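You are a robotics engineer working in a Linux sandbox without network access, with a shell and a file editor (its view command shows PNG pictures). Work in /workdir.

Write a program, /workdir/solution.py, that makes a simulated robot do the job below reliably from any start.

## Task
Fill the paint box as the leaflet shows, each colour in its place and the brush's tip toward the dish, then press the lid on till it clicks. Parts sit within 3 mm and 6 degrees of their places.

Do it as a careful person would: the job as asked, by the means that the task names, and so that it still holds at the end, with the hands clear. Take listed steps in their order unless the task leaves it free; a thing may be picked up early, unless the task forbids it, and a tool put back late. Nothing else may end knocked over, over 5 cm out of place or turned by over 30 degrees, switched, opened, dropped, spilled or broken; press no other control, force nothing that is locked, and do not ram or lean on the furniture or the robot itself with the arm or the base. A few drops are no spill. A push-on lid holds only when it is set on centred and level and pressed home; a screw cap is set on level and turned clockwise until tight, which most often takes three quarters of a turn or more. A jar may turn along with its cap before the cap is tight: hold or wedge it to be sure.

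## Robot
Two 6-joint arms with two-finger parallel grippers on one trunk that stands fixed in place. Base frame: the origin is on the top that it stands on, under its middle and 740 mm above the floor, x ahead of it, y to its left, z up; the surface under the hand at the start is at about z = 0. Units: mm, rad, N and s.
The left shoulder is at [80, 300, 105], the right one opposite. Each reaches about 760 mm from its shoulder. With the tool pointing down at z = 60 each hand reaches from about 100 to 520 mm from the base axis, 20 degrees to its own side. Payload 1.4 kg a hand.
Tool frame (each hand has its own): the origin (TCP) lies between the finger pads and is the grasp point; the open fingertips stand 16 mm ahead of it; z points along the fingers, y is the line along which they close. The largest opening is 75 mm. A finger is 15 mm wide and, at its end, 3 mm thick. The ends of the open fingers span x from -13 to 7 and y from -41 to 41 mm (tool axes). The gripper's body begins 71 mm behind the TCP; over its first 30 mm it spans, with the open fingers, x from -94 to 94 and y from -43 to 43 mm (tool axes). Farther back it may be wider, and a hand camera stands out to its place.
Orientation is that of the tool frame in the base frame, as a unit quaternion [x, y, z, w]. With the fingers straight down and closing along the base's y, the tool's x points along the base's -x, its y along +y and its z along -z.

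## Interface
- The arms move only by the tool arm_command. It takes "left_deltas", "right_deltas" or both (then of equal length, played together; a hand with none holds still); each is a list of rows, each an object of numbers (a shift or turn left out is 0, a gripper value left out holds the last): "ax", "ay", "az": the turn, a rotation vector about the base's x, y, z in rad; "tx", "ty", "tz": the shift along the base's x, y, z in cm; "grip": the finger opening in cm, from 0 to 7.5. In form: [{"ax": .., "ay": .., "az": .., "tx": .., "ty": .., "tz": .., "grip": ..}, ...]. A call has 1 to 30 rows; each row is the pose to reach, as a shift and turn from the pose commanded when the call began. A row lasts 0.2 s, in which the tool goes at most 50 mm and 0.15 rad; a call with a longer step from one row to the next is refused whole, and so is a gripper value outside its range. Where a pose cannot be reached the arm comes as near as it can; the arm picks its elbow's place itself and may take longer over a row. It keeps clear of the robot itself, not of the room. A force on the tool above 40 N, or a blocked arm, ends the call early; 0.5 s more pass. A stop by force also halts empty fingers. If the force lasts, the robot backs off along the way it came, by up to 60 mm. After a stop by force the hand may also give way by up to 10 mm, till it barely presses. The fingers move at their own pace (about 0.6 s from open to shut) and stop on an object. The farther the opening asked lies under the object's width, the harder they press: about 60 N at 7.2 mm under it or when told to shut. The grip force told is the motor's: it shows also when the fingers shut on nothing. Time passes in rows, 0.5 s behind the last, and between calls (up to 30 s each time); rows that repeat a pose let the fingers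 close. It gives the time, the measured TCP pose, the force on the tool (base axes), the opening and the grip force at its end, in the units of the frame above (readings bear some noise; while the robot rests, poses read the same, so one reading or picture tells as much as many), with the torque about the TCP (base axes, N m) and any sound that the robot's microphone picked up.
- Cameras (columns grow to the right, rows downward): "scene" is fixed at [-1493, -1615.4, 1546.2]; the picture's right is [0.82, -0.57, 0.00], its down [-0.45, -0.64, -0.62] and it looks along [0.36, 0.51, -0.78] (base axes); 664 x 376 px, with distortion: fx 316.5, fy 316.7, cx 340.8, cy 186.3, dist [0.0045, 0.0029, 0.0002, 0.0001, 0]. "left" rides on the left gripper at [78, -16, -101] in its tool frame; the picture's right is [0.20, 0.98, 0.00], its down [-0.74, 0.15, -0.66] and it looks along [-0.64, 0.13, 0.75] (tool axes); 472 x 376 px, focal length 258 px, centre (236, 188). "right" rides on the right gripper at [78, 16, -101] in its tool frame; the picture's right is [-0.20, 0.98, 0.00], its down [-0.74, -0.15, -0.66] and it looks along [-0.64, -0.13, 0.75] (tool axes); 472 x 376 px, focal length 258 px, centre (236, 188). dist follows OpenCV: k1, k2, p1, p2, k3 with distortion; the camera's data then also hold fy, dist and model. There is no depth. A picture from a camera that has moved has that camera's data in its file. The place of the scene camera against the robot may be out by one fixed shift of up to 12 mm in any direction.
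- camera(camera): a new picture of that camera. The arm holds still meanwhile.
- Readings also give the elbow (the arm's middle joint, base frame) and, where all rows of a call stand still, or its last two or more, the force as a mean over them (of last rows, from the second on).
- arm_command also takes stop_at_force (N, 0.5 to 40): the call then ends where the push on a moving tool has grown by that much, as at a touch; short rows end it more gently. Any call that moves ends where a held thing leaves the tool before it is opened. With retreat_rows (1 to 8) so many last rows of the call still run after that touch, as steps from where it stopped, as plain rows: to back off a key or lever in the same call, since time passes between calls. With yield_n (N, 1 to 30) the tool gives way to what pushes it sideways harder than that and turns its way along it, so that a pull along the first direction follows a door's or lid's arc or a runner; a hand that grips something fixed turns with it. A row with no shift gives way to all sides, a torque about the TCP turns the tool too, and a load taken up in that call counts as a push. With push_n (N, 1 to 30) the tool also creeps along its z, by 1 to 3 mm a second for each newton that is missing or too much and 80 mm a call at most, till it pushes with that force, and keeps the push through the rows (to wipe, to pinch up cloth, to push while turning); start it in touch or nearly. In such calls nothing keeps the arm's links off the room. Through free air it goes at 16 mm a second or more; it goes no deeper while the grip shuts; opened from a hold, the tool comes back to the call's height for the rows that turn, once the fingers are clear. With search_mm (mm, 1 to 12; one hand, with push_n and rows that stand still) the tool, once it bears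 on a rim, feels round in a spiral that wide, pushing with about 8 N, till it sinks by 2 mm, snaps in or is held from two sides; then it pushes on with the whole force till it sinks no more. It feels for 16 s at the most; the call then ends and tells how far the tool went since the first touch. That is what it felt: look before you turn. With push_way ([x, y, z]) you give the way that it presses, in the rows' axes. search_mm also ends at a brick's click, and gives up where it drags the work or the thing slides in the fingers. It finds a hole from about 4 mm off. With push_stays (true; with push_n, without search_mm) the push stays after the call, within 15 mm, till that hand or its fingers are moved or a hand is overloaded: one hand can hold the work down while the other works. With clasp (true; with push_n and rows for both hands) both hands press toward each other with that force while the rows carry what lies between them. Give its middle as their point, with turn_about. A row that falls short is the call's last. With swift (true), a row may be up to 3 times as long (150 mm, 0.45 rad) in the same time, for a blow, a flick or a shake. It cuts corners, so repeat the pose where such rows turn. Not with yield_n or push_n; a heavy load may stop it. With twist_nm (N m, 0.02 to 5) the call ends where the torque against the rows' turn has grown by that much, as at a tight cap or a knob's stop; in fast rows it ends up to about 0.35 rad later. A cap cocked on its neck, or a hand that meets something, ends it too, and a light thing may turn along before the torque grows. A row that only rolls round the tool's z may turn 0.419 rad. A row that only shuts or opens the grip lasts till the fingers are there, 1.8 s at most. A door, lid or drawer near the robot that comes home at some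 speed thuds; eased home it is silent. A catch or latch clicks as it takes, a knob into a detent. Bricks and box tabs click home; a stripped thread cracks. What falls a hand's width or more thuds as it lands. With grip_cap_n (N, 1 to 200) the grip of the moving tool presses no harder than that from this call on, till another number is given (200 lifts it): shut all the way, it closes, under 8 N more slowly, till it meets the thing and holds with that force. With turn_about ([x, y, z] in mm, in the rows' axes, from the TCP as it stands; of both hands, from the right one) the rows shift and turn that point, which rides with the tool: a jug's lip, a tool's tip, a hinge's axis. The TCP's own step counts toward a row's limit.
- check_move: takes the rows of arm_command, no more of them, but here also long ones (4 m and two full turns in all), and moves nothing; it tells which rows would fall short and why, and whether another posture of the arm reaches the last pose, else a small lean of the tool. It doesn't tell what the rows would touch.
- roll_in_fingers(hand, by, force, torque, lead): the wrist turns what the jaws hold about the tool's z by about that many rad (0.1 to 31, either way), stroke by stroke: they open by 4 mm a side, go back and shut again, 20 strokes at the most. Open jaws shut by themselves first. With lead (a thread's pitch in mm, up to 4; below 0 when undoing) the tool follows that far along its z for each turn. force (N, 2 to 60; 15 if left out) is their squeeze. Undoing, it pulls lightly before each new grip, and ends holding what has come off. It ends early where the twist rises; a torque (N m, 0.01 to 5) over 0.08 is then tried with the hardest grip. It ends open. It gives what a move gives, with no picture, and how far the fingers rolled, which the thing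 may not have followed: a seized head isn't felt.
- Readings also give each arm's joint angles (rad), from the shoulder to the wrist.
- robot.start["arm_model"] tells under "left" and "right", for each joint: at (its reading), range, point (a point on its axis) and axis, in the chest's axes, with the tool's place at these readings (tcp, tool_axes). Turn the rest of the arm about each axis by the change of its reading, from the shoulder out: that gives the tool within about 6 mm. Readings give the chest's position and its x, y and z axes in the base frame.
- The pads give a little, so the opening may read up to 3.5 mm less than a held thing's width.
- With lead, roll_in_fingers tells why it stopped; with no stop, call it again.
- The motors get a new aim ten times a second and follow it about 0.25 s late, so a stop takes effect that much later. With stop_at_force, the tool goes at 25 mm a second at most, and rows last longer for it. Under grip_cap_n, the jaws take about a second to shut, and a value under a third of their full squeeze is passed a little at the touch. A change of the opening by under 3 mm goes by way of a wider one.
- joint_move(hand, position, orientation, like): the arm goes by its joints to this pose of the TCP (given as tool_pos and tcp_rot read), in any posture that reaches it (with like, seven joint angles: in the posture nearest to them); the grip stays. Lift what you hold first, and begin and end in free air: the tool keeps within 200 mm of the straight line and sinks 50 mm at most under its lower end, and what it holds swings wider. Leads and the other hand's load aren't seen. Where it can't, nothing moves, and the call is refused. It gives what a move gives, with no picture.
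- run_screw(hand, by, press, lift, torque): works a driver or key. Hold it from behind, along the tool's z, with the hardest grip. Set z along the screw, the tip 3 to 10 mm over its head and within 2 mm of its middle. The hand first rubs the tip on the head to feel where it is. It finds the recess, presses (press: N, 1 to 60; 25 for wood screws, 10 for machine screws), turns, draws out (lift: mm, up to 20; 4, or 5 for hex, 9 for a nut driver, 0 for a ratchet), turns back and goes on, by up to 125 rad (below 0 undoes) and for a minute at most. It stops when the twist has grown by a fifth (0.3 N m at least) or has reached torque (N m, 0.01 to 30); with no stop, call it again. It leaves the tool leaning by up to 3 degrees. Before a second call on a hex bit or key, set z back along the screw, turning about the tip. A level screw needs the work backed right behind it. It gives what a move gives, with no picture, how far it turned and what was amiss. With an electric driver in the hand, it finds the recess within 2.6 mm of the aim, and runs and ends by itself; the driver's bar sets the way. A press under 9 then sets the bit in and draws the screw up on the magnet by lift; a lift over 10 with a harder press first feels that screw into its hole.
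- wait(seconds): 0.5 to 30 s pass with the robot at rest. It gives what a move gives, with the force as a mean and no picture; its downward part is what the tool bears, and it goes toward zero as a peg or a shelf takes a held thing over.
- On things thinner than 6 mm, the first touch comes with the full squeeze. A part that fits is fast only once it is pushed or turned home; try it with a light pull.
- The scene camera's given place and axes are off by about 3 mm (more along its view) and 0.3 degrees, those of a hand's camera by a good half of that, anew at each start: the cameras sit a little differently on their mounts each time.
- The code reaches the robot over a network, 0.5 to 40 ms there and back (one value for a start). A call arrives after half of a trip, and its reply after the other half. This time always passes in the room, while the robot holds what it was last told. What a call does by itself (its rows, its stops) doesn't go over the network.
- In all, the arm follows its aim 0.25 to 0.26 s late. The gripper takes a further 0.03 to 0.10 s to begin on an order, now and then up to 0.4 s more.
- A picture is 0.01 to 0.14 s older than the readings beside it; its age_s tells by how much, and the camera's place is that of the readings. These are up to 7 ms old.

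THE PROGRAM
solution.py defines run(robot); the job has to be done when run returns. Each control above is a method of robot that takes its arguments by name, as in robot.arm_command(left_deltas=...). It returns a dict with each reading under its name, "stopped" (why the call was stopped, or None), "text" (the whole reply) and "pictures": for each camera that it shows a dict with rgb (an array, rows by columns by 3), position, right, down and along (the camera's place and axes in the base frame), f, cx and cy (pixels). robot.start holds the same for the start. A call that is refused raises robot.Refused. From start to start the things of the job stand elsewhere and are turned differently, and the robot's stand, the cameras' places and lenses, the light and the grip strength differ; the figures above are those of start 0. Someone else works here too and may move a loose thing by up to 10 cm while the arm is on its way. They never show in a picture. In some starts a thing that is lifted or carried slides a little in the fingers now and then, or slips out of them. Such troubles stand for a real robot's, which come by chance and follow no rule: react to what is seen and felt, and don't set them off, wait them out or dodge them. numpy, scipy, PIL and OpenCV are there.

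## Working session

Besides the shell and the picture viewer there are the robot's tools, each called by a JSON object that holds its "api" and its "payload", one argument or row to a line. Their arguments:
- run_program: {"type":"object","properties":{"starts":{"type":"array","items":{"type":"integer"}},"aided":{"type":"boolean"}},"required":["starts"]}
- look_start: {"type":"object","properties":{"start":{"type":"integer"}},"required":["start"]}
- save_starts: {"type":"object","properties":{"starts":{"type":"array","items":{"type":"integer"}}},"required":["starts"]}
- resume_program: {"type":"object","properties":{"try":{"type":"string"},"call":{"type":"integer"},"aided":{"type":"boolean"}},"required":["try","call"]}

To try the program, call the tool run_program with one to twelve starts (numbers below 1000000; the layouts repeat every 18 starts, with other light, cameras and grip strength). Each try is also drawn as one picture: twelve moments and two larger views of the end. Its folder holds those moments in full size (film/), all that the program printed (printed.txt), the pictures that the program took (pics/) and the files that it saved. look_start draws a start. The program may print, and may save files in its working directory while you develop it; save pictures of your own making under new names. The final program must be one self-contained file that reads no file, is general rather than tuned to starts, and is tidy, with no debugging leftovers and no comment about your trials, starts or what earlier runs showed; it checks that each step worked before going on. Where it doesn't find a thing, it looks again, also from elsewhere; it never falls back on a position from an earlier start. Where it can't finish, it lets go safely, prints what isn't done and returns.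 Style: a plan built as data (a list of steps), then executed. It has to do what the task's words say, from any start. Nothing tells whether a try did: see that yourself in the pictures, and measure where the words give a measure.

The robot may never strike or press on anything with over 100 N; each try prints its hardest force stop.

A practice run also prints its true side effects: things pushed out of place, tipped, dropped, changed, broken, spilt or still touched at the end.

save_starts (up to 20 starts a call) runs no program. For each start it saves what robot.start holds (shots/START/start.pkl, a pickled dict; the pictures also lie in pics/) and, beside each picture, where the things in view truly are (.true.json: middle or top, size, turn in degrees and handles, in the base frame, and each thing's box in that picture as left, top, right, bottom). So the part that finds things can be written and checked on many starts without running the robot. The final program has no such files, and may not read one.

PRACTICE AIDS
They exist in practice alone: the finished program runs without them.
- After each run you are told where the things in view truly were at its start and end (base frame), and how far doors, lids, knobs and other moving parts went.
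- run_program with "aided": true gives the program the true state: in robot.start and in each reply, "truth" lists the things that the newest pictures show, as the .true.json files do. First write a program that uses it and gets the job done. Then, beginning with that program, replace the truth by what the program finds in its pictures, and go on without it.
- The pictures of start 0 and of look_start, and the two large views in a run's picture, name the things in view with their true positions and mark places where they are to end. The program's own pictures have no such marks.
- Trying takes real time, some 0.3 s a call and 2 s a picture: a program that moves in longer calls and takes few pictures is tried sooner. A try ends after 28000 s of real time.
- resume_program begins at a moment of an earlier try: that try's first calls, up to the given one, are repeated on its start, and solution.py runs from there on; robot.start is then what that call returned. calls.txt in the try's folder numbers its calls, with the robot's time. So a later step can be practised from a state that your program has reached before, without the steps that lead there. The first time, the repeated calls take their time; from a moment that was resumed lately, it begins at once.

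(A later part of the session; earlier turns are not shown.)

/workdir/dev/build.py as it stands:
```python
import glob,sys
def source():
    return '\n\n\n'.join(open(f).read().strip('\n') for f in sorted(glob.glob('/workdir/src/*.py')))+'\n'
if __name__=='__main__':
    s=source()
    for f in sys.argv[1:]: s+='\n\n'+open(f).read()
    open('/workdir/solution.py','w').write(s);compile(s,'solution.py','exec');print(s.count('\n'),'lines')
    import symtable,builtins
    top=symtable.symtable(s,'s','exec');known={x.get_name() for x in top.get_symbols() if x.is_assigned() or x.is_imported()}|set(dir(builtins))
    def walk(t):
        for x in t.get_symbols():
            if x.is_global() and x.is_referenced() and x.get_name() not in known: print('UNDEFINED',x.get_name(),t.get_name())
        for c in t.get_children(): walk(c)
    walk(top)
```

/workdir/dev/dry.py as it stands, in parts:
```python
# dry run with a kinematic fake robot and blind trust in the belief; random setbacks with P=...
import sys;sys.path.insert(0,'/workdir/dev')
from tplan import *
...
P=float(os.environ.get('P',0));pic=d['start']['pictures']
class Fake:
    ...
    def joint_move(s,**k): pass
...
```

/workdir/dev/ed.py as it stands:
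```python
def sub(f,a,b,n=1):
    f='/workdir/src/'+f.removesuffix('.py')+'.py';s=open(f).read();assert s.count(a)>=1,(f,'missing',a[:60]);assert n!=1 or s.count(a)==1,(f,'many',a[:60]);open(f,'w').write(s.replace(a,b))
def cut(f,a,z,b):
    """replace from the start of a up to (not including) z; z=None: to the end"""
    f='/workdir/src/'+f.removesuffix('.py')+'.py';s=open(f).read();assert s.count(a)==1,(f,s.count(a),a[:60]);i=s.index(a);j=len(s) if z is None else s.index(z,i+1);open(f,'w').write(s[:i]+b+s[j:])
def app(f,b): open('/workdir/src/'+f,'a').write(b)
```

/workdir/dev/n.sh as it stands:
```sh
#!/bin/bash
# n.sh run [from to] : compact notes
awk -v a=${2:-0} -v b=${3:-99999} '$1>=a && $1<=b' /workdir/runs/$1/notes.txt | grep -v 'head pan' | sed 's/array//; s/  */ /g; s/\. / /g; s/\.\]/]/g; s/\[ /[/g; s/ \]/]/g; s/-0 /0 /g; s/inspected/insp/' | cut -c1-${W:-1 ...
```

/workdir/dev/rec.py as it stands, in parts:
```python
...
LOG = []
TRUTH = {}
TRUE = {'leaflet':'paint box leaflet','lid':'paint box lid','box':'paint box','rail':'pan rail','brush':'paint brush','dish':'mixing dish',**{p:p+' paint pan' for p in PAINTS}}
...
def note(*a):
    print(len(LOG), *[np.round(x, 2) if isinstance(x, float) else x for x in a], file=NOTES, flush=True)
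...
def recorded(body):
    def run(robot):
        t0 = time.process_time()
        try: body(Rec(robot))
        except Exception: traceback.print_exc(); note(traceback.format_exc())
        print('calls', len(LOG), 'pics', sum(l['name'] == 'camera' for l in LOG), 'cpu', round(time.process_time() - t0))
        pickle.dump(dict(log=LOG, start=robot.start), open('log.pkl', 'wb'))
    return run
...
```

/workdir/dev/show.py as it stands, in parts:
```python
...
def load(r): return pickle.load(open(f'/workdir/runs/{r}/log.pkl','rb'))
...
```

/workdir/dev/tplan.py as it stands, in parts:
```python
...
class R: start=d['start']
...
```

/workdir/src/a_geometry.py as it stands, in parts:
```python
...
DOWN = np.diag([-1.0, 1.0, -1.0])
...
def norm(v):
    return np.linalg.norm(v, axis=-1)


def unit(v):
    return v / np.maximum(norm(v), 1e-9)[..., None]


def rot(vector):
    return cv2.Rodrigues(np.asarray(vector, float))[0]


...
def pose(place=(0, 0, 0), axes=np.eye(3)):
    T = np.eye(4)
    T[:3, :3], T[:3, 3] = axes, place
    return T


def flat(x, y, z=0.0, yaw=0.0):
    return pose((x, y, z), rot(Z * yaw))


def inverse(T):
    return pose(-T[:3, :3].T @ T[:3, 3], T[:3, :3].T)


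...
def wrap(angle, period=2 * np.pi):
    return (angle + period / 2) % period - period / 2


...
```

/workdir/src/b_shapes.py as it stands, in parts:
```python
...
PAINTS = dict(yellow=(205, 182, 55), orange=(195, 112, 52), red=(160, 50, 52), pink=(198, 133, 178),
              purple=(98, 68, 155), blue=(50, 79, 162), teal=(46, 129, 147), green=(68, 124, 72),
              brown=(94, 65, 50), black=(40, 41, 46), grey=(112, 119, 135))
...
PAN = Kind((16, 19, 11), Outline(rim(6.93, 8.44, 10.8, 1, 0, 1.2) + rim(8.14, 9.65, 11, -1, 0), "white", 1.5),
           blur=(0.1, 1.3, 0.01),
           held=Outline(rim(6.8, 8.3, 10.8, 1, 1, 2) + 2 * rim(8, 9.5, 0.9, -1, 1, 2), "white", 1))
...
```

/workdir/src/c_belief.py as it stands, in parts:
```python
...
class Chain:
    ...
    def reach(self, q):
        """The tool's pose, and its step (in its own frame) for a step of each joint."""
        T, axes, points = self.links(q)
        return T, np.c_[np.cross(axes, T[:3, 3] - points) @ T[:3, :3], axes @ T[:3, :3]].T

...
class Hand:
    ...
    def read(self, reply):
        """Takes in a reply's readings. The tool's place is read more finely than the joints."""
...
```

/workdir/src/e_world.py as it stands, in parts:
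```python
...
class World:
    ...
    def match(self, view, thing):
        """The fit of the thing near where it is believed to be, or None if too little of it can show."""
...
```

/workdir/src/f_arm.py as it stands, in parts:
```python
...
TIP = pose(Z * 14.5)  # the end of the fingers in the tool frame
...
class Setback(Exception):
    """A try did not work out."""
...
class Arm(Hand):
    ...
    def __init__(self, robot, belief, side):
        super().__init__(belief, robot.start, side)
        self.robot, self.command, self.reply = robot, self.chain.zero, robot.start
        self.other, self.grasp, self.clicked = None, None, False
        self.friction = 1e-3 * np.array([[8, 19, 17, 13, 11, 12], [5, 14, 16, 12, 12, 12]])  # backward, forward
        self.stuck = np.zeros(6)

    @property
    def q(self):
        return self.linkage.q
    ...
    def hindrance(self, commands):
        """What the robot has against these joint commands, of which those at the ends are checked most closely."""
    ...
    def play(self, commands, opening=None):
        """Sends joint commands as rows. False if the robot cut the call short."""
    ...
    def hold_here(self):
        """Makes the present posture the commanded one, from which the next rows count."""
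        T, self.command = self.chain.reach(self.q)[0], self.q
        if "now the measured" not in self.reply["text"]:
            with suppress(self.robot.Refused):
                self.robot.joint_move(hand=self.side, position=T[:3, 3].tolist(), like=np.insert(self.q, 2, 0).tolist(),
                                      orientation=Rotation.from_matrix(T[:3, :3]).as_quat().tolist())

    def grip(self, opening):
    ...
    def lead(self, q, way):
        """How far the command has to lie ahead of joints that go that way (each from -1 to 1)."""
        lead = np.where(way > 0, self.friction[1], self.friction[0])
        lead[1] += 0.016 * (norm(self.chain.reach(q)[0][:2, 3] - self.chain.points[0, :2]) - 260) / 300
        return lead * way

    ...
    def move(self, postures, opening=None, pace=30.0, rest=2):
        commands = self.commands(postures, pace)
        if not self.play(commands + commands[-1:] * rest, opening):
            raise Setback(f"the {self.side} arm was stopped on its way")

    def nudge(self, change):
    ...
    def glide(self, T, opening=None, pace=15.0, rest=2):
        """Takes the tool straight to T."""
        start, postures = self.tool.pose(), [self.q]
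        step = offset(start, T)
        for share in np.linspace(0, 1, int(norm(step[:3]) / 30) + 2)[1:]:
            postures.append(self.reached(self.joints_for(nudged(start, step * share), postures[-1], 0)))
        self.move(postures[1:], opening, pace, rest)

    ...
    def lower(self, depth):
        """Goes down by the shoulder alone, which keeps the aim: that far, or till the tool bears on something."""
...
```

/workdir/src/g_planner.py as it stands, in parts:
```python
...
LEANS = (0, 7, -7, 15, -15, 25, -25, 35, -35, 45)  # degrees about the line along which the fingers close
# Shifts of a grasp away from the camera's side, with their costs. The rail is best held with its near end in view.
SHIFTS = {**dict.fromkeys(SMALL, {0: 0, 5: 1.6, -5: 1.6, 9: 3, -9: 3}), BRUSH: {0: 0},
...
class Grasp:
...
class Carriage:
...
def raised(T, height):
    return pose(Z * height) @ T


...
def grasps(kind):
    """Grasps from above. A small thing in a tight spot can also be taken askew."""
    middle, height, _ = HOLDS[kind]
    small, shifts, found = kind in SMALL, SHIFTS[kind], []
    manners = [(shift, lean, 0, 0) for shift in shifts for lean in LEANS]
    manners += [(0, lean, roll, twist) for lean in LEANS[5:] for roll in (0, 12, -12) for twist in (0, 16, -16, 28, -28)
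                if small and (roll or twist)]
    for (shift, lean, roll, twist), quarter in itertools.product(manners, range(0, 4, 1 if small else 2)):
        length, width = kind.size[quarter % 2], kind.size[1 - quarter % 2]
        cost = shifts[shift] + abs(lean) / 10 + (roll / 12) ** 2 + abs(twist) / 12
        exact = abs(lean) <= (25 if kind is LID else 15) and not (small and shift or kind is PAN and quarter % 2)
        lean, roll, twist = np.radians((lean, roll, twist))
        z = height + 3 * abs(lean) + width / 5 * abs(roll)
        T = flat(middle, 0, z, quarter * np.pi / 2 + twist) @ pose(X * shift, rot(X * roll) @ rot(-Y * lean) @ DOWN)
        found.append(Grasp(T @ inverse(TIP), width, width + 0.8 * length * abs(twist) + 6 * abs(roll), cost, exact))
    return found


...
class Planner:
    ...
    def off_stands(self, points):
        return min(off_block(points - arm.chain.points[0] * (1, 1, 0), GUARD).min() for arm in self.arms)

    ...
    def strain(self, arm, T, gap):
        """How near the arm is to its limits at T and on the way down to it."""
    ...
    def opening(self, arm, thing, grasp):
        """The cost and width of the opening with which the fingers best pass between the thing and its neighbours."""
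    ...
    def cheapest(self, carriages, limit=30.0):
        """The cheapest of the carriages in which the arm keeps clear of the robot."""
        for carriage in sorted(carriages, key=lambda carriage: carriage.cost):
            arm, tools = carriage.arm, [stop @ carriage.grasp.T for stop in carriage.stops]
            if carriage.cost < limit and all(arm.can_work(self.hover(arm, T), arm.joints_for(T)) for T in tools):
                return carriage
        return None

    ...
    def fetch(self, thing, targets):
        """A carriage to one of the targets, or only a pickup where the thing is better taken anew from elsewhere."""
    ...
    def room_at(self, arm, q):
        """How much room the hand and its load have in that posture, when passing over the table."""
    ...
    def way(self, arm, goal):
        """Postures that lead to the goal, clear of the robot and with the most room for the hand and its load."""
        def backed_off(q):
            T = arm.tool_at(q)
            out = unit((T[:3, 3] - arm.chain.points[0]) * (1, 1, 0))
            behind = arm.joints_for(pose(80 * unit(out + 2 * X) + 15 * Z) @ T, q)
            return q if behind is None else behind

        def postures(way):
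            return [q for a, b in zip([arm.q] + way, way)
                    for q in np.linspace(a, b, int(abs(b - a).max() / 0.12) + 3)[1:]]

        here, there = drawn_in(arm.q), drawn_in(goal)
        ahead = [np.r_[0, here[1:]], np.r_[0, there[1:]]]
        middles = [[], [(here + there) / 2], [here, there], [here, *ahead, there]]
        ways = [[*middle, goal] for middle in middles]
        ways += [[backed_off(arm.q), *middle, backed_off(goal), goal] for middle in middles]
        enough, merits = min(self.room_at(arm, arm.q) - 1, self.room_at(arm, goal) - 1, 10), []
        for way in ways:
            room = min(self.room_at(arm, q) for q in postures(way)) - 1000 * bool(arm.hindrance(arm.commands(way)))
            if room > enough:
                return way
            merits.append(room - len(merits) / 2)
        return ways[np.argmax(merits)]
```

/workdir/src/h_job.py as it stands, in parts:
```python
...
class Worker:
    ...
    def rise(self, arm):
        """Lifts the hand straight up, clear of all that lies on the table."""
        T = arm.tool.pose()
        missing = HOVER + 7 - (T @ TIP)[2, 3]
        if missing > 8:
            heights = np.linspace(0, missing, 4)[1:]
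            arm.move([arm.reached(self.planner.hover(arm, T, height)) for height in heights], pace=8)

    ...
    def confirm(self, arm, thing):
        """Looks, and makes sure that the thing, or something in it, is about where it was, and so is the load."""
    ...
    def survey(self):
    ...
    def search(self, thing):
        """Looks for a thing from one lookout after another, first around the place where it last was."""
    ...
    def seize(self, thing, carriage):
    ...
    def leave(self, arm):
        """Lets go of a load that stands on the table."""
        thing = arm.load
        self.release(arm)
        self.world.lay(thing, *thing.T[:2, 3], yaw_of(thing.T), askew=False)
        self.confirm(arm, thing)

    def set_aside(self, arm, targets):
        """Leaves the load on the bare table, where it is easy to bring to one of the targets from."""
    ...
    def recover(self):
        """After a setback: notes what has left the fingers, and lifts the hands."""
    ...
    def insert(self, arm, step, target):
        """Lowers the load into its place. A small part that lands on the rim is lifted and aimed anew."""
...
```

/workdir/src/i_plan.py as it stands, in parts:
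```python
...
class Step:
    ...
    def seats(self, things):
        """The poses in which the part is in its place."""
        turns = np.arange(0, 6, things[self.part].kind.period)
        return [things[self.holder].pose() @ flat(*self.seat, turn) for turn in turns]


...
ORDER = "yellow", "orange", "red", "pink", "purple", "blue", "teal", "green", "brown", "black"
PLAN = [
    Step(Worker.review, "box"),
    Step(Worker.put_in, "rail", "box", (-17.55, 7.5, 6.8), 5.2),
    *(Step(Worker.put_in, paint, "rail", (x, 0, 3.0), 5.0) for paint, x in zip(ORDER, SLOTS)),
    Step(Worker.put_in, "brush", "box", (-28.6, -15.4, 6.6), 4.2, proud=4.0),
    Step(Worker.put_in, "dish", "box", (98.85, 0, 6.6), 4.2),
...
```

```bash
cd /workdir && cat > dev/gtest.py <<'E'
def body(robot):
    w = Worker(robot); w.survey(); P = w.planner
    rng = np.random.default_rng(int(robot.start['pictures']['left']['rgb'].sum()))
    def G(q, lean, roll, twist, shift):
        length, width = PAN.size[q % 2], PAN.size[1 - q % 2]
        lean, roll, twist = np.radians((lean, roll, twist))
        z = 5.9 + 1.5 * abs(lean) + width / 2 * abs(roll)
        T = flat(0, 0, z, q * np.pi / 2 + twist) @ pose(X * shift, rot(X * roll) @ rot(-Y * lean) @ DOWN)
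        return Grasp(T @ inverse(TIP), width, width + 0.8 * length * abs(twist) + 6 * abs(roll), 0, False)
    M = [(-35,0,12),(-35,0,20),(-35,0,28),(-45,0,12),(-45,0,20),(-25,0,20),(-35,12,0),(-45,12,0),(-25,12,12),(-25,12,-12),(-25,12,20),(-25,12,-20),(-35,12,12),(-35,12,-12),(-15,12,12),(-15,12,-12)]
    L = [(m, s) for m in M for s in (0, -3)]
    for k in rng.permutation(len(L)):
        (lean, roll, twist), shift = L[k]; par = rng.integers(2); C = []
        for n in PAINTS:
            t = w.things[n]
            if not t.known or t.pose()[2, 3] > 2 or norm(t.pose()[:2, 3]) < 250: continue
            for a, q, sg in itertools.product(w.arms, (par, par + 2), (1, -1)):
                g = G(q, lean, roll * sg, twist * sg, shift); st = P.strain(a, t.pose() @ g.T, 40)
                if st < 3:
                    r, o = P.opening(a, t, g); C.append(Carriage(a, g, o, [t.pose()], st + r + 2 * a.parked))
        c = P.cheapest(C)
        if not c: note('RES', L[k], 'none'); continue
        t = next(t for t in w.things.values() if t.known and np.allclose(t.pose(), c.stops[0])); a = c.arm; c.cost += 5
        def tr(): x = TRUTH[TRUE[t.name]]; return np.r_[x['centre'], x['yaw'], x['tilt']]
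        n0 = len(LOG); before = None; st0 = w.straddle
        def stx(*x):
            nonlocal before; before = tr(); st0(*x)
        w.straddle = stx
        try:
            try: w.seize(t, c); res = 'ok'
            except Setback as e: res = str(e)[-20:]
            finally: w.straddle = st0
            if before is not None:
                d = tr() - before; ax = unit(a.tool.pose()[:3, 0] * (1, 1, 0))
                two = sum(l['who'].startswith('lower<straddle') for l in LOG[n0:]); gap = a.gap
            if a.load:
                T = a.tool.pose(); a.glide(raised(T, 12), pace=5); up = tr()[2]; g2 = a.gap; a.glide(raised(T, 2), pace=5); a.lower(4)
                note('RES', L[k], c.grasp.width, res, 'two' * bool(two), 'gap', gap, g2, 'along', round(d[:3] @ ax, 1), 'turn', d[3], 'tilt', d[4], 'up', up)
                w.leave(a)
            else:
                if before is not None: note('RES', L[k], c.grasp.width, res, 'two' * bool(two), 'along', round(d[:3] @ ax, 1), 'turn', d[3], 'tilt', d[4])
                w.recover(); w.confirm(a, t)
        except Setback as e:
            note('SETBACK', e); w.recover()
            if a.load: w.set_aside(a, [])
run = recorded(body)
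E
python3 dev/build.py dev/rec.py dev/gtest.py
```

```text
2076 lines
```

{"api": "run_program", "payload": {
  "starts": [1,3,4,5],
  "aided": true
}}

```text
start 1: the program ran to its end; ended at 894 s after 657 calls; force stops 0; side effects: none; picture: runs/033_start1/film.png
truly, at the start (base frame, mm): paint box middle [262.0, 144.0, 5.0], turned -83.0 degrees; pan rail middle [372.0, 140.0, 4.0], turned -89.0 degrees; red paint pan middle [324.0, 376.0, 10.0], turned 173.0 degrees; blue paint pan middle [411.0, 316.0, 6.0], turned 104.0 degrees; teal paint pan middle [383.0, 273.0, 6.0], turned -64.0 degrees; brown paint pan middle [432.0, 133.0, 6.0], turned -34.0 degrees; black paint pan middle [463.0, 510.0, 6.0], turned 86.0 degrees; paint brush middle [472.0, 362.0, 13.0], turned -89.0 degrees; paint box lid middle [497.0, 99.0, 10.0], turned -87.0 degrees; brush rest middle [472.0, 384.0, 6.0], turned -89.0 degrees; paint pan tray middle [277.0, 378.0, 6.0], turned -90.0 degrees; paint pan tray middle [299.0, -100.0, 6.0], turned -90.0 degrees; paint box leaflet middle [643.0, 145.0, 133.0], turned -90.0 degrees
truly, at the end (base frame, mm): paint box middle [324.0, 123.0, 5.0], turned -83.0 degrees; pan rail middle [379.0, 142.0, 4.0], turned -88.0 degrees; red paint pan middle [323.0, 375.0, 10.0], turned 174.0 degrees; blue paint pan middle [413.0, 312.0, 6.0], turned 64.0 degrees; teal paint pan middle [378.0, 266.0, 6.0], turned -36.0 degrees; brown paint pan middle [433.0, 135.0, 6.0], turned -47.0 degrees; mixing dish middle [426.0, 10.0, 6.0], turned -25.0 degrees; paint brush middle [472.0, 362.0, 13.0], turned -89.0 degrees; paint box lid middle [497.0, 99.0, 10.0], turned -87.0 degrees; grey paint pan middle [304.0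, 327.0, 10.0], turned -83.0 degrees; paint pan tray middle [276.0, 377.0, 6.0], turned -90.0 degrees; brush rest middle [472.0, 384.0, 6.0], turned -89.0 degrees; paint box leaflet middle [643.0, 145.0, 133.0], turned -90.0 degrees; paint pan tray middle [299.0, -100.0, 6.0], turned -90.0 degrees
calls 657 pics 129 cpu 39

start 3: the program ran to its end; ended at 829 s after 644 calls; force stops 0; side effects: none; picture: runs/033_start3/film.png
truly, at the start (base frame, mm): paint box middle [241.0, 189.0, 5.0], turned 85.0 degrees; pan rail middle [334.0, 154.0, 4.0], turned -91.0 degrees; yellow paint pan middle [456.0, 289.0, 6.0], turned -26.0 degrees; red paint pan middle [394.0, 481.0, 6.0], turned -48.0 degrees; paint brush middle [393.0, 352.0, 13.0], turned -94.0 degrees; paint box lid middle [415.0, 107.0, 10.0], turned -87.0 degrees; brush rest middle [394.0, 374.0, 6.0], turned -94.0 degrees; paint box leaflet middle [593.0, 195.0, 133.0], turned -90.0 degrees; paint pan tray middle [249.0, 440.0, 6.0], turned -90.0 degrees; paint pan tray middle [249.0, -50.0, 6.0], turned -90.0 degrees
truly, at the end (base frame, mm): paint box middle [241.0, 189.0, 5.0], turned 85.0 degrees; pan rail middle [334.0, 154.0, 4.0], turned -91.0 degrees; red paint pan middle [411.0, 452.0, 6.0], turned -68.0 degrees; brown paint pan middle [346.0, -10.0, 6.0], turned -119.0 degrees; mixing dish middle [377.0, -73.0, 6.0], turned 123.0 degrees; paint brush middle [398.0, 355.0, 13.0], turned -95.0 degrees; paint box lid middle [415.0, 107.0, 10.0], turned -87.0 degrees; paint pan tray middle [257.0, -41.0, 6.0], turned -90.0 degrees; grey paint pan middle [276.0, 390.0, 10.0], turned -83.0 degrees; paint pan tray middle [249.0, 440.0, 6.0], turned -90.0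 degrees; brush rest middle [400.0, 376.0, 6.0], turned -95.0 degrees; paint box leaflet middle [593.0, 195.0, 133.0], turned -90.0 degrees
calls 644 pics 129 cpu 35

start 4: the program ran to its end; ended at 896 s after 692 calls; force stops 0; side effects: none; picture: runs/033_start4/film.png
truly, at the start (base frame, mm): paint box middle [254.0, 74.0, 5.0], turned -90.0 degrees; pan rail middle [313.0, 132.0, 4.0], turned -90.0 degrees; yellow paint pan middle [413.0, 466.0, 6.0], turned 125.0 degrees; pink paint pan middle [465.0, 88.0, 6.0], turned 15.0 degrees; teal paint pan middle [385.0, 196.0, 6.0], turned 33.0 degrees; black paint pan middle [362.0, 343.0, 6.0], turned -80.0 degrees; mixing dish middle [153.0, 70.0, 6.0], turned -28.0 degrees; paint brush middle [440.0, 263.0, 13.0], turned -102.0 degrees; paint box lid middle [396.0, 44.0, 10.0], turned 85.0 degrees; brush rest middle [444.0, 284.0, 6.0], turned -102.0 degrees; paint pan tray middle [249.0, 340.0, 6.0], turned -90.0 degrees; paint pan tray middle [262.0, -166.0, 6.0], turned -81.0 degrees; paint box leaflet middle [593.0, 92.0, 133.0], turned -89.0 degrees
truly, at the end (base frame, mm): paint box middle [258.0, 71.0, 5.0], turned -90.0 degrees; pan rail middle [313.0, 132.0, 4.0], turned -90.0 degrees; red paint pan middle [176.0, 156.0, 6.0], turned -85.0 degrees; pink paint pan middle [471.0, 89.0, 6.0], turned 8.0 degrees; teal paint pan middle [372.0, 183.0, 6.0], turned -44.0 degrees; paint brush middle [419.0, 266.0, 12.0], turned -93.0 degrees; paint box lid middle [400.0, 42.0, 10.0], turned 84.0 degrees; brush rest middle [430.0, 285.0, 6.0], turned -107.0 degrees; grey paint pan middle [283.0, 292.0, 10.0], turned -82.0 degrees; paint pan tray middle [257.0, 342.0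, 6.0], turned -89.0 degrees; paint box leaflet middle [593.0, 92.0, 133.0], turned -89.0 degrees; paint pan tray middle [262.0, -166.0, 6.0], turned -81.0 degrees
calls 692 pics 129 cpu 36

start 5: the program ran to its end; ended at 905 s after 681 calls; force stops 0; side effects: none; picture: runs/033_start5/film.png
truly, at the start (base frame, mm): paint box middle [294.0, 145.0, 5.0], turned -90.0 degrees; pan rail middle [381.0, 187.0, 4.0], turned -91.0 degrees; yellow paint pan middle [385.0, 511.0, 6.0], turned 148.0 degrees; purple paint pan middle [502.0, -104.0, 6.0], turned -95.0 degrees; black paint pan middle [427.0, 297.0, 6.0], turned 170.0 degrees; paint brush middle [432.0, 400.0, 13.0], turned -75.0 degrees; paint box lid middle [466.0, 135.0, 10.0], turned -83.0 degrees; grey paint pan middle [326.0, 340.0, 10.0], turned -83.0 degrees; brush rest middle [426.0, 421.0, 6.0], turned -75.0 degrees; paint pan tray middle [299.0, 390.0, 6.0], turned -90.0 degrees; paint pan tray middle [299.0, -100.0, 6.0], turned -90.0 degrees; paint box leaflet middle [650.0, 256.0, 133.0], turned -91.0 degrees
truly, at the end (base frame, mm): paint box middle [294.0, 145.0, 5.0], turned -90.0 degrees; pan rail middle [384.0, 141.0, 4.0], turned -88.0 degrees; red paint pan middle [158.0, 208.0, 6.0], turned 147.0 degrees; blue paint pan middle [171.0, 226.0, 6.0], turned 34.0 degrees; mixing dish middle [214.0, 123.0, 6.0], turned 155.0 degrees; paint box lid middle [466.0, 135.0, 10.0], turned -83.0 degrees; paint pan tray middle [299.0, 390.0, 6.0], turned -90.0 degrees; paint pan tray middle [302.0, -106.0, 6.0], turned -90.0 degrees
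calls 681 pics 133 cpu 43
```

```bash
cd /workdir && cat runs/033_*/notes.txt | grep RES | python3 -c "
import sys,re,collections
D=collections.defaultdict(list)
for l in sys.stdin:
    m=re.match(r'\d+ RES (\(\(.*?\), -?\d\)) (.*)',l);r=m[2]
    r=re.sub(r'gap (\S+) \S+',r'g\1',r).replace('along ','a').replace('turn ','t').replace('tilt ','/').replace('.0','').replace('  ',' ').replace(' between the fingers','MISS');r=re.sub(r' up 1[5-9]| up 2\d| ok','',r)
    D[eval(m[1])].append(r)
for k in sorted(D,key=lambda k:(k[0][1],k[0][2],k[0][0],k[1])): print(*k[0],k[1],'|',' | '.join(sorted(D[k])))
"; cat runs/033_*/notes.txt | grep -E "SETBACK|REPLY" | cut -d' ' -f2- | cut -c1-80 | sort | uniq -c
```

```text
-45 0 12 -3 | 16 down beside the teal two a0 t0 /0 | 19 down beside the blue two a0 t0 /0 | 19 down beside the red two a0 t0 /0 | 19 wn beside the yellow two a0 t0 /0
-45 0 12 0 | 16 down beside the teal two a0 t0 /0 | 16 down beside the teal two a0 t0 /0 | 19 down beside the blue two a0 t0 /0 | 19 wn beside the yellow two a0 t0 /0
-35 0 12 -3 | 16 g15.2 a1.4 t11 /1 | 16 two g14.7 a1.4 t12 /1 | 16 two g15.1 a-3.6 t-10 /3 | 19 g18.1 a4.2 t-10 /2
-35 0 12 0 | 16MISS a24.3 t251 /0 | 19 g18 a-4.4 t12 /4 | 19 g18 a1.4 t12 /3 | 19 g18.1 a2.1 t14 /2
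-45 0 20 -3 | 16 down beside the teal two a0 t0 /0 | 19 own beside the brown two a0 t0 /0 | 19 wn beside the yellow two a0 t0 /0 | none
-45 0 20 0 | 16 down beside the teal two a0 t0 /0 | 16 own beside the brown two a0 t0 /0 | 16 own beside the brown two a0 t0 /0 | none
-35 0 20 -3 | 19 g17.6 a8.1 t-20 /1 | 19 g18 a4.4 t-22 /1
-35 0 20 0 | 16 g14.9 a2.8 t-19 /3 | 16 two g15 a5.7 t-22 /2 | 19 g17.8 a4.1 t-21 /2 | 19 g18.2 a0.5 t19 /2
-25 0 20 -3 | 16 g14.9 a2 t19 /4 | 19 g17.8 a-12.1 t18 /0 | 19 g18 a-8 t19 /0 | 19 g21.8 a-0.4 t-1 /0
-25 0 20 0 | 16 g14.9 a1 t20 /1 | 19 g18.4 a-5.8 t20 /4 | 19 g18.4 a-6.4 t21 /3 | 19 g21.5 a0.4 t0 /0
-35 0 28 -3 | 16 g14.9 a12.8 t-21 /2 | 16 g15.2 a-9.3 t-26 /2 | 16 two g14.9 a7.1 t-31 /2
-35 0 28 0 | 16 two g14.8 a4.4 t-28 /0 | 19 g17.9 a5.8 t-24 /6 | 19 g22.8 a-0.6 t1 /0
-25 12 -20 -3 | 16 g15.2 a5 t-20 /12 | 19 g18 a-4 t-19 /7 | 19 g18.4 a0.5 t-18 /3 | 19 two g18.8 a-1.6 t20 /3
-25 12 -20 0 | 16 two g15.4 a2.1 t-18 /14 | 19 g18.2 a4 t-18 /5 | 19 two g18.3 a3.9 t17 /3 | 19 two g18.4 a0.6 t20 /5
-35 12 -12 -3 | 16 two g14.8 a3.2 t-13 /5 | 16 two g15 a-1.6 t-14 /10 | 16 two g15 a1.3 t-13 /4 | 19 g18.2 a2 t11 /4
-35 12 -12 0 | 16 me down on something a0 t0 /0 | 16 two g15.4 a1.6 t-9 /5 | 19 g18.6 a2.1 t5 /3
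-25 12 -12 -3 | 16 g14.9 a1 t-11 /14 | 16 g15.2 a-1.7 t12 /8 up 14 | 19 g18.2 a0 t12 /3 | 19 g18.3 a4.2 t10 /5
-25 12 -12 0 | 16 g14.9 a1.2 t-9 /3 | 19 g17.8 a2.5 t14 /7 | 19 g18.2 a1.6 t10 /3 | 19 g18.3 a-3 t13 /3
-15 12 -12 -3 | 16 g14.9 a0 t12 /5 | 16 g15 a1 t11 /3 | 16 g15.3 a-0.9 t12 /4 | 16 two g14.9 a3.1 t-13 /12
-15 12 -12 0 | 16 g14.9 a-0.4 t13 /7 | 16 g15.1 a0.7 t11 /6 | 16 two g15.6 a1.9 t-11 /5 | 19 g18.4 a-0.3 t11 /2
-45 12 0 -3 | none | none | none | none
-45 12 0 0 | none | none | none | none
-35 12 0 -3 | 16 g15 a0.8 t0 /4 | 16 two g15.2 a0.6 t-1 /3 | 16 two g15.4 a1.5 t0 /4 | 19 g18.2 a0.9 t0 /5
-35 12 0 0 | 16 g15.1 a0 t-1 /5 | 19 g17.9 a1.4 t-2 /7 | 19 two g17.9 a1.3 t1 /4
-35 12 12 -3 | 19 g18.6 a0.6 t-14 /11 | 19 two g17.9 a2 t-12 /13 | 19 two g18.9 a2.9 t-7 /8
-35 12 12 0 | 16 down beside the pink two a-1.4 t-7 /0 | 16 g14.9 a3.1 t-10 /14 | 19 g18.3 a0.3 t-15 /5 | 19 two g18 a3.1 t-13 /7
-25 12 12 -3 | 16 g14.9 a0.4 t12 /13 | 19 g17.9 a0.9 t-12 /11 | 19 g18 a2 t-11 /7 | 19 g18.4 a2.9 t13 /7
-25 12 12 0 | 16 g14.9 a2.9 t-13 /3 | 16 g15.2 a2.2 t10 /18 | 19 g17.8 a2.2 t11 /13 | 19 g18.2 a-2.8 t15 /7
-15 12 12 -3 | 16 g15.3 a0.6 t-10 /8 | 16 g15.5 a-4 t11 /5 | 16 g15.6 a-1.1 t14 /4 | 19 g18.2 a0.5 t-12 /6
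-15 12 12 0 | 16 g15.3 a0 t12 /6 | 19 g17.8 a3.6 t-11 /11 | 19 g18.1 a0.4 t13 /6 | 19 g18.2 a2.2 t14 /6
-25 12 20 -3 | 16 g15.2 a-0.1 t20 /16 | 16 two g14.9 a4.8 t-20 /11 | 19 g18.1 a0.9 t-21 /9 | 19 two g18.2 a2.2 t-23 /6
-25 12 20 0 | 16 two g14.9 a1 t-20 /12 | 19 g17.7 a3.5 t-22 /12 | 19 g17.8 a2.8 t20 /16 | 19 two g17.8 a8 t22 /8
      2 SETBACK the black is not where it was
      1 SETBACK the brown is not where it was
      4 SETBACK the red is not where it was
      2 SETBACK the teal is not where it was
      1 SETBACK the yellow is not where it was
```

```bash
cd /workdir && W=230 dev/n.sh 032_start90 158 230 | cut -c1-200; python3 - <<'E'
import pickle
for r,a,b in (('032_start90',165,190),('032_start126',153,166),('032_start108',172,186)):
    d=pickle.load(open(f'/workdir/runs/{r}/log.pkl','rb'))
    for i in range(a,b):
        e=d['log'][i]
        if not e['who'].startswith('recover'): print(i+1,e['who'],e['o']['text'].partition('fall short')[2][:130] if e['name']=='check_move' else '')
E
```

```text
158 pick yellow right RELAY cost 15.9 grasp 5.8 16 37.5 [130 306 0]
164 SETBACK the yellow is not where it was
166 searching yellow
176 REPLY None ['right hand out of reach, approached as far as the arm can: row 1 (row 1: the arm would meet the other arm; short by 10.0 mm and 0.017 rad)']
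176 REFUSED joint_move it found no way there; nothing moved
176 search yellow False [130 306 0] [117.0, 298.0, 6.0]
176 SETBACK the right arm was stopped on its way
178 searching yellow
188 REPLY None ['right hand out of reach, approached as far as the arm can: row 2 (row 2: the arm would meet the other arm; short by 13.0 mm and 0.017 rad)']
188 REFUSED joint_move it found no way there; nothing moved
188 search yellow False [130 306 0] [117.0, 298.0, 6.0]
188 SETBACK the right arm was stopped on its way
190 searching yellow
200 REPLY None ['right hand out of reach, approached as far as the arm can: row 2 (row 2: the arm would meet the other arm; short by 15.0 mm and 0.017 rad)']
200 REFUSED joint_move it found no way there; nothing moved
200 search yellow False [130 306 0] [117.0, 298.0, 6.0]
200 SETBACK the right arm was stopped on its way
202 searching yellow
212 REPLY None ['right hand out of reach, approached as far as the arm can: row 2 (row 2: the arm would meet the other arm; short by 16.0 mm and 0.017 rad)']
212 REFUSED joint_move it found no way there; nothing moved
212 search yellow False [130 306 0] [117.0, 298.0, 6.0]
212 SETBACK the right arm was stopped on its way
214 searching yellow
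224 REPLY None ['right hand out of reach, approached as far as the arm can: row 2 (row 2: the arm would meet the other arm; short by 15.0 mm and 0.017 rad)']
224 REFUSED joint_move it found no way there; nothing moved
224 search yellow False [130 306 0] [117.0, 298.0, 6.0]
224 SETBACK the right arm was stopped on its way
226 searching yellow
167 hindrance<can_work<search : row 4, 5, 6, 7, 8 (row 4: the arm would meet the other arm; short by 10.0 mm and 0.262 rad; no clear posture reaches the last po
168 hindrance<way<travel : row 1, 2 (row 1: the arm would meet the other arm; short by 10.0 mm and 0.017 rad; another posture of the arm reaches the last p
169 hindrance<way<travel : row 1, 2 (row 1: the arm would meet the other arm; short by 10.0 mm and 0.017 rad; another posture of the arm reaches the last p
170 hindrance<way<travel : row 1, 2, 3 (row 1: the arm would meet the other arm; short by 10.0 mm and 0.017 rad; another posture of the arm reaches the las
171 hindrance<way<travel : row 1, 2, 3 (row 1: the arm would meet the other arm; short by 10.0 mm and 0.017 rad; another posture of the arm reaches the las
172 hindrance<way<travel : row 1, 2, 3, 4 (row 1: the arm would meet the other arm; short by 10.0 mm and 0.017 rad; another posture of the arm reaches the 
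173 hindrance<way<travel : row 1, 2, 3, 4 (row 1: the arm would meet the other arm; short by 10.0 mm and 0.017 rad; another posture of the arm reaches the 
174 hindrance<way<travel : row 1, 2, 3, 4 (row 1: the arm would meet the other arm; short by 10.0 mm and 0.017 rad; another posture of the arm reaches the 
175 hindrance<way<travel : row 1, 2, 3, 4 (row 1: the arm would meet the other arm; short by 10.0 mm and 0.017 rad; another posture of the arm reaches the 
176 move<travel<search 
179 hindrance<can_work<search : row 3, 4, 5, 6, 7, 8 (row 3: the arm would meet the other arm; short by 9.0 mm and 0.384 rad; no clear posture reaches the last 
180 hindrance<way<travel : row 2 (row 2: the arm would meet the other arm; short by 13.0 mm and 0.017 rad; another posture of the arm reaches the last pose
181 hindrance<way<travel : row 2 (row 2: the arm would meet the other arm; short by 13.0 mm and 0.017 rad; another posture of the arm reaches the last pose
182 hindrance<way<travel : row 2 (row 2: the arm would meet the other arm; short by 14.0 mm and 0.017 rad; another posture of the arm reaches the last pose
183 hindrance<way<travel : row 2 (row 2: the arm would meet the other arm; short by 14.0 mm and 0.017 rad; another posture of the arm reaches the last pose
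184 hindrance<way<travel : row 4 (row 4: the arm would meet the other arm; short by 12.0 mm and 0.017 rad; another posture of the arm reaches the last pose
185 hindrance<way<travel : row 4 (row 4: the arm would meet the other arm; short by 12.0 mm and 0.017 rad; another posture of the arm reaches the last pose
186 hindrance<way<travel : row 4 (row 4: the arm would meet the other arm; short by 13.0 mm and 0.017 rad; another posture of the arm reaches the last pose
187 hindrance<way<travel : row 4 (row 4: the arm would meet the other arm; short by 13.0 mm and 0.017 rad; another posture of the arm reaches the last pose
188 move<travel<search 
156 hindrance<can_work<<genexpr> 
157 hindrance<can_work<<genexpr> 
160 hindrance<can_work<<genexpr> 
161 hindrance<can_work<<genexpr> 
164 hindrance<can_work<<genexpr> 
165 hindrance<can_work<<genexpr> 
174 hindrance<can_work<search 
175 hindrance<way<travel 
176 move<travel<search 
177 move<travel<search 
178 hindrance<way<travel 
179 move<travel<search 
180 snap<search 
181 hindrance<can_work<<genexpr> 
182 hindrance<can_work<<genexpr> 
185 hindrance<can_work<<genexpr> 
186 hindrance<can_work<<genexpr> 
```

```bash
cd /workdir && python3 - <<'E'
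import pickle,numpy as np
d=pickle.load(open(f'/workdir/runs/032_start90/log.pkl','rb'))
for i in (162,163,165,175,177,187,189,199):
    e=d['log'][i];o=e['o'];R=e['kw'].get('right_deltas',[])
    print(i+1,e['who'],len(R),o.get('clock'),o.get('right_tool_pos'),o.get('right_wrist_force'),[tuple(round(r[k]*10,1) for k in('tx','ty','tz')) for r in R[:4]])
print(d['log'][175]['o']['text'][:500]);print(d['log'][167]['o']['text'])
E
grep -l "out of reach" runs/02[6-9]*/notes.txt runs/03*/notes.txt | wc -l; grep -h "out of reach" runs/02[6-9]*/notes.txt runs/031*/notes.txt | cut -c1-190 | sed 's/out of reach, approached as far as the arm can//; s/REPLY None//'
```

```text
163 move<travel<seize 11 214.5 [130.4, 305.3, 74.4] [0.1, -2.2, 0.4] [(-17.7, 22.8, -4.7), (-37.2, 44.6, -9.6), (-58.2, 65.2, -14.7), (-80.8, 84.5, -19.9)]
164 snap<confirm<seize 0 None None None []
166 recover 3 217.1 [132.7, 310.3, 87.0] [-1.6, -3.2, -0.2] [(1.7, -0.8, 7.1), (1.7, -0.8, 7.1), (1.7, -0.8, 7.1)]
176 move<travel<search 30 218.8 [132.8, 310.1, 86.9] [-1.5, -3.6, -0.2] [(1.2, 3.2, 14.6), (5.4, -1.2, 26.5), (33.4, -13.0, 31.6), (60.4, -26.5, 36.6)]
178 recover 3 221.2 [132.8, 309.9, 86.8] [-0.6, -0.8, 0.1] [(0.0, 0.0, 0.0), (0.0, 0.0, 0.0), (0.0, 0.0, 0.0)]
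188 move<travel<search 30 223.1 [133.1, 308.9, 84.8] [0.0, 1.8, 1.2] [(0.0, 0.0, 0.0), (5.1, -4.4, 13.8), (33.0, -16.2, 19.0), (59.9, -29.7, 23.9)]
190 recover 3 225.4 [133.2, 308.8, 84.6] [0.9, 2.1, -0.5] [(0.0, 0.0, 0.0), (0.0, 0.0, 0.0), (0.0, 0.0, 0.0)]
200 move<travel<search 30 227.4 [133.1, 308.8, 84.4] [-0.4, 0.2, -0.2] [(0.0, 0.0, 0.0), (5.1, -4.3, 13.7), (33.0, -16.2, 18.9), (59.8, -29.7, 23.9)]
clock: 218.8
left_tool_pos: [191.7, 390.3, 144.8]
left_tcp_rot: [-0.299, 0.954, 0.01, 0.028]
left_wrist_force: [-0.2, 0.4, -1.2]
left_wrist_torque: [0.0, 0.0, -0.02]
left_finger_gap: 42.1
left_finger_force: 0.0
left_joint angles: [-0.6, -0.311, 0.0, 2.0, 1.395, 1.574, 0.007]
left_elbow: [11.7, 266.1, 359.5]
right_tool_pos: [132.8, 310.1, 86.9]
right_tcp_rot: [0.193, 0.919, 0.224, -0.26]
right_wrist_force: [-1.5, -3.6, -0.2]
right_wrist_torque: [0.05, -0.07, -0.04]
right_finger_gap: 38.2
right_fi
right hand would fall short: row 1, 2 (row 1: the arm would meet the other arm; short by 10.0 mm and 0.017 rad; another posture of the arm reaches the last pose)
5
145  ['right hand : row 2 (row 2: the arm would meet the other arm; short by 5.0 mm and 0.0 rad)']
130  ['right hand : row 2 (row 2: the arm would meet the other arm; short by 13.0 mm and 0.017 rad)']
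382  ['right hand : row 2 (row 2: joint 4 at its end (1 is at the shoulder); short by 4.0 mm and 0.035 rad)']
```

```bash
cd /workdir && cat > /tmp/e.py <<'E'
import sys;sys.path.insert(0,'/workdir/dev')
from ed import *
g='g_planner';h='h_job';f='f_arm'
sub(g,'''    manners += [(0, lean, roll, twist) for lean in LEANS[5:] for roll in (0, 12, -12) for twist in (0, 16, -16, 28, -28)
                if small and (roll or twist)]
''','''    manners += [(0, lean, roll, twist) for lean, roll, twist in itertools.product(LEANS[5:], ASKEW, ASKEW)
                if small and 0 < abs(roll) + abs(twist) < 35]
''')
sub(g,'''# Shifts of a grasp''','''ASKEW = 0, 12, -12, 20, -20  # degrees by which that line may be rolled out of the level, or twisted
# Shifts of a grasp''')
sub(g,"+ abs(twist) / 12","+ (twist / 9) ** 2")
sub(f,'''        T, self.command = self.chain.reach(self.q)[0], self.q
        if "now the measured" not in self.reply["text"]:
            with suppress(self.robot.Refused):
                self.robot.joint_move(hand=self.side, position=T[:3, 3].tolist(), like=np.insert(self.q, 2, 0).tolist(),
                                      orientation=Rotation.from_matrix(T[:3, :3]).as_quat().tolist())
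''','''        T, self.command, self.adrift = self.chain.reach(self.q)[0], self.q, False
        if "now the measured" not in self.reply["text"]:
            try:
                self.robot.joint_move(hand=self.side, position=T[:3, 3].tolist(), like=np.insert(self.q, 2, 0).tolist(),
                                      orientation=Rotation.from_matrix(T[:3, :3]).as_quat().tolist())
            except self.robot.Refused:
                self.adrift = True
''')
sub(f,'''        self.stuck = np.zeros(6)

''','''        self.stuck = np.zeros(6)
        self.adrift = False  # whether the robot's commanded pose is in doubt

''')
sub(f,'''        commands = self.commands(postures, pace)
        if not self.play(commands + commands[-1:] * rest, opening):
            raise Setback(f"the {self.side} arm was stopped on its way")
''','''        """Goes through these postures. From the very edge of its reach, the arm has to set off without the lead."""
        before, commands = self.q, self.commands(postures, pace)
        commands += commands[-1:] * rest
        went = self.play(commands, opening)
        if not went and "out of reach" in self.reply["text"] and abs(self.q - before).max() < 0.02:
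            went = self.play([self.q + commands[2] - commands[1], *commands[2:]], opening)
        if not went:
            raise Setback(f"the {self.side} arm was stopped on its way")
        if self.adrift:
            self.hold_here()
''')
sub(g,"bool(arm.hindrance(arm.commands(way)))","bool(arm.hindrance(arm.commands(way)[2:]))")
sub(g,'''            room = min(self.room_at(arm, q) for q in postures(way)) - 1000 * bool(arm.hindrance(arm.commands(way)[2:]))
''','''            room = min(self.room_at(arm, q) for q in postures(way))
            room -= 1000 * bool(arm.hindrance(arm.commands(way)[2:]))
''')
E
python3 /tmp/e.py
python3 - <<'E'
s=open('/workdir/dev/gtest.py').read()
s=s.replace("    M = [(-35,0,12)","""    t = min((w.things[n] for n in ORDER if w.things[n].known), key=lambda t: P.off_stands(t.pose()[None, :3, 3]))
    if P.off_stands(t.pose()[None, :3, 3]) > 42:
        for n in ORDER:
            if not w.things[n].known: w.search(w.things[n])
        t = min((w.things[n] for n in ORDER), key=lambda t: P.off_stands(t.pose()[None, :3, 3]))
    st = next(s for s in PLAN if s.part == t.name)
    def tru(): x = TRUTH.get(TRUE[t.name]); return x and (x['centre'], x['yaw'], x['tilt'])
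    for _ in range(6):
        c = None
        try:
            if not t.known: w.search(t)
            c = P.fetch(t, st.seats(w.things)); R = c.grasp.T[:3, :3]
            note('HARD', t.name, c.arm.side, round(c.cost, 1), c.grasp.width, np.degrees([-np.arcsin(R[2, 0]), np.arcsin(R[2, 1]), wrap(np.arctan2(R[1, 1], R[0, 1]), np.pi / 2)]).round(), tru())
            w.seize(t, c); note('HARD  held', tru()); w.rise(c.arm); w.set_aside(c.arm, st.seats(w.things)); note('HARD  done', tru()); break
        except Setback as e:
            note('HARD  !', e, tru()); P.failures.append(c); w.recover()
            if w.laden: w.set_aside(w.laden, []); break
    P.failures.clear()
    M = [(-35,0,12)""")
s=s.replace("    L = [(m, s) for m in M for s in (0, -3)]","    L = [(m, 0) for m in [(-25,20,0),(-35,20,0),(-25,20,12),(-25,20,-12),(35,20,0),(45,0,0),(45,12,0),(35,12,12),(35,0,20)]]").replace("5.9 + 1.5 * abs(lean) + width / 2","5.9 + 3 * abs(lean) + width / 5")
open('/workdir/dev/gtest2.py','w').write(s)
E
python3 dev/dry.py 0 2 | tail -4; python3 dev/build.py dev/rec.py dev/gtest2.py
```

```text
The paint box is filled and its lid has clicked shut.
2 300 calls 28 s
The paint box is filled and its lid has clicked shut.
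0 303 calls 32 s
2106 lines
```

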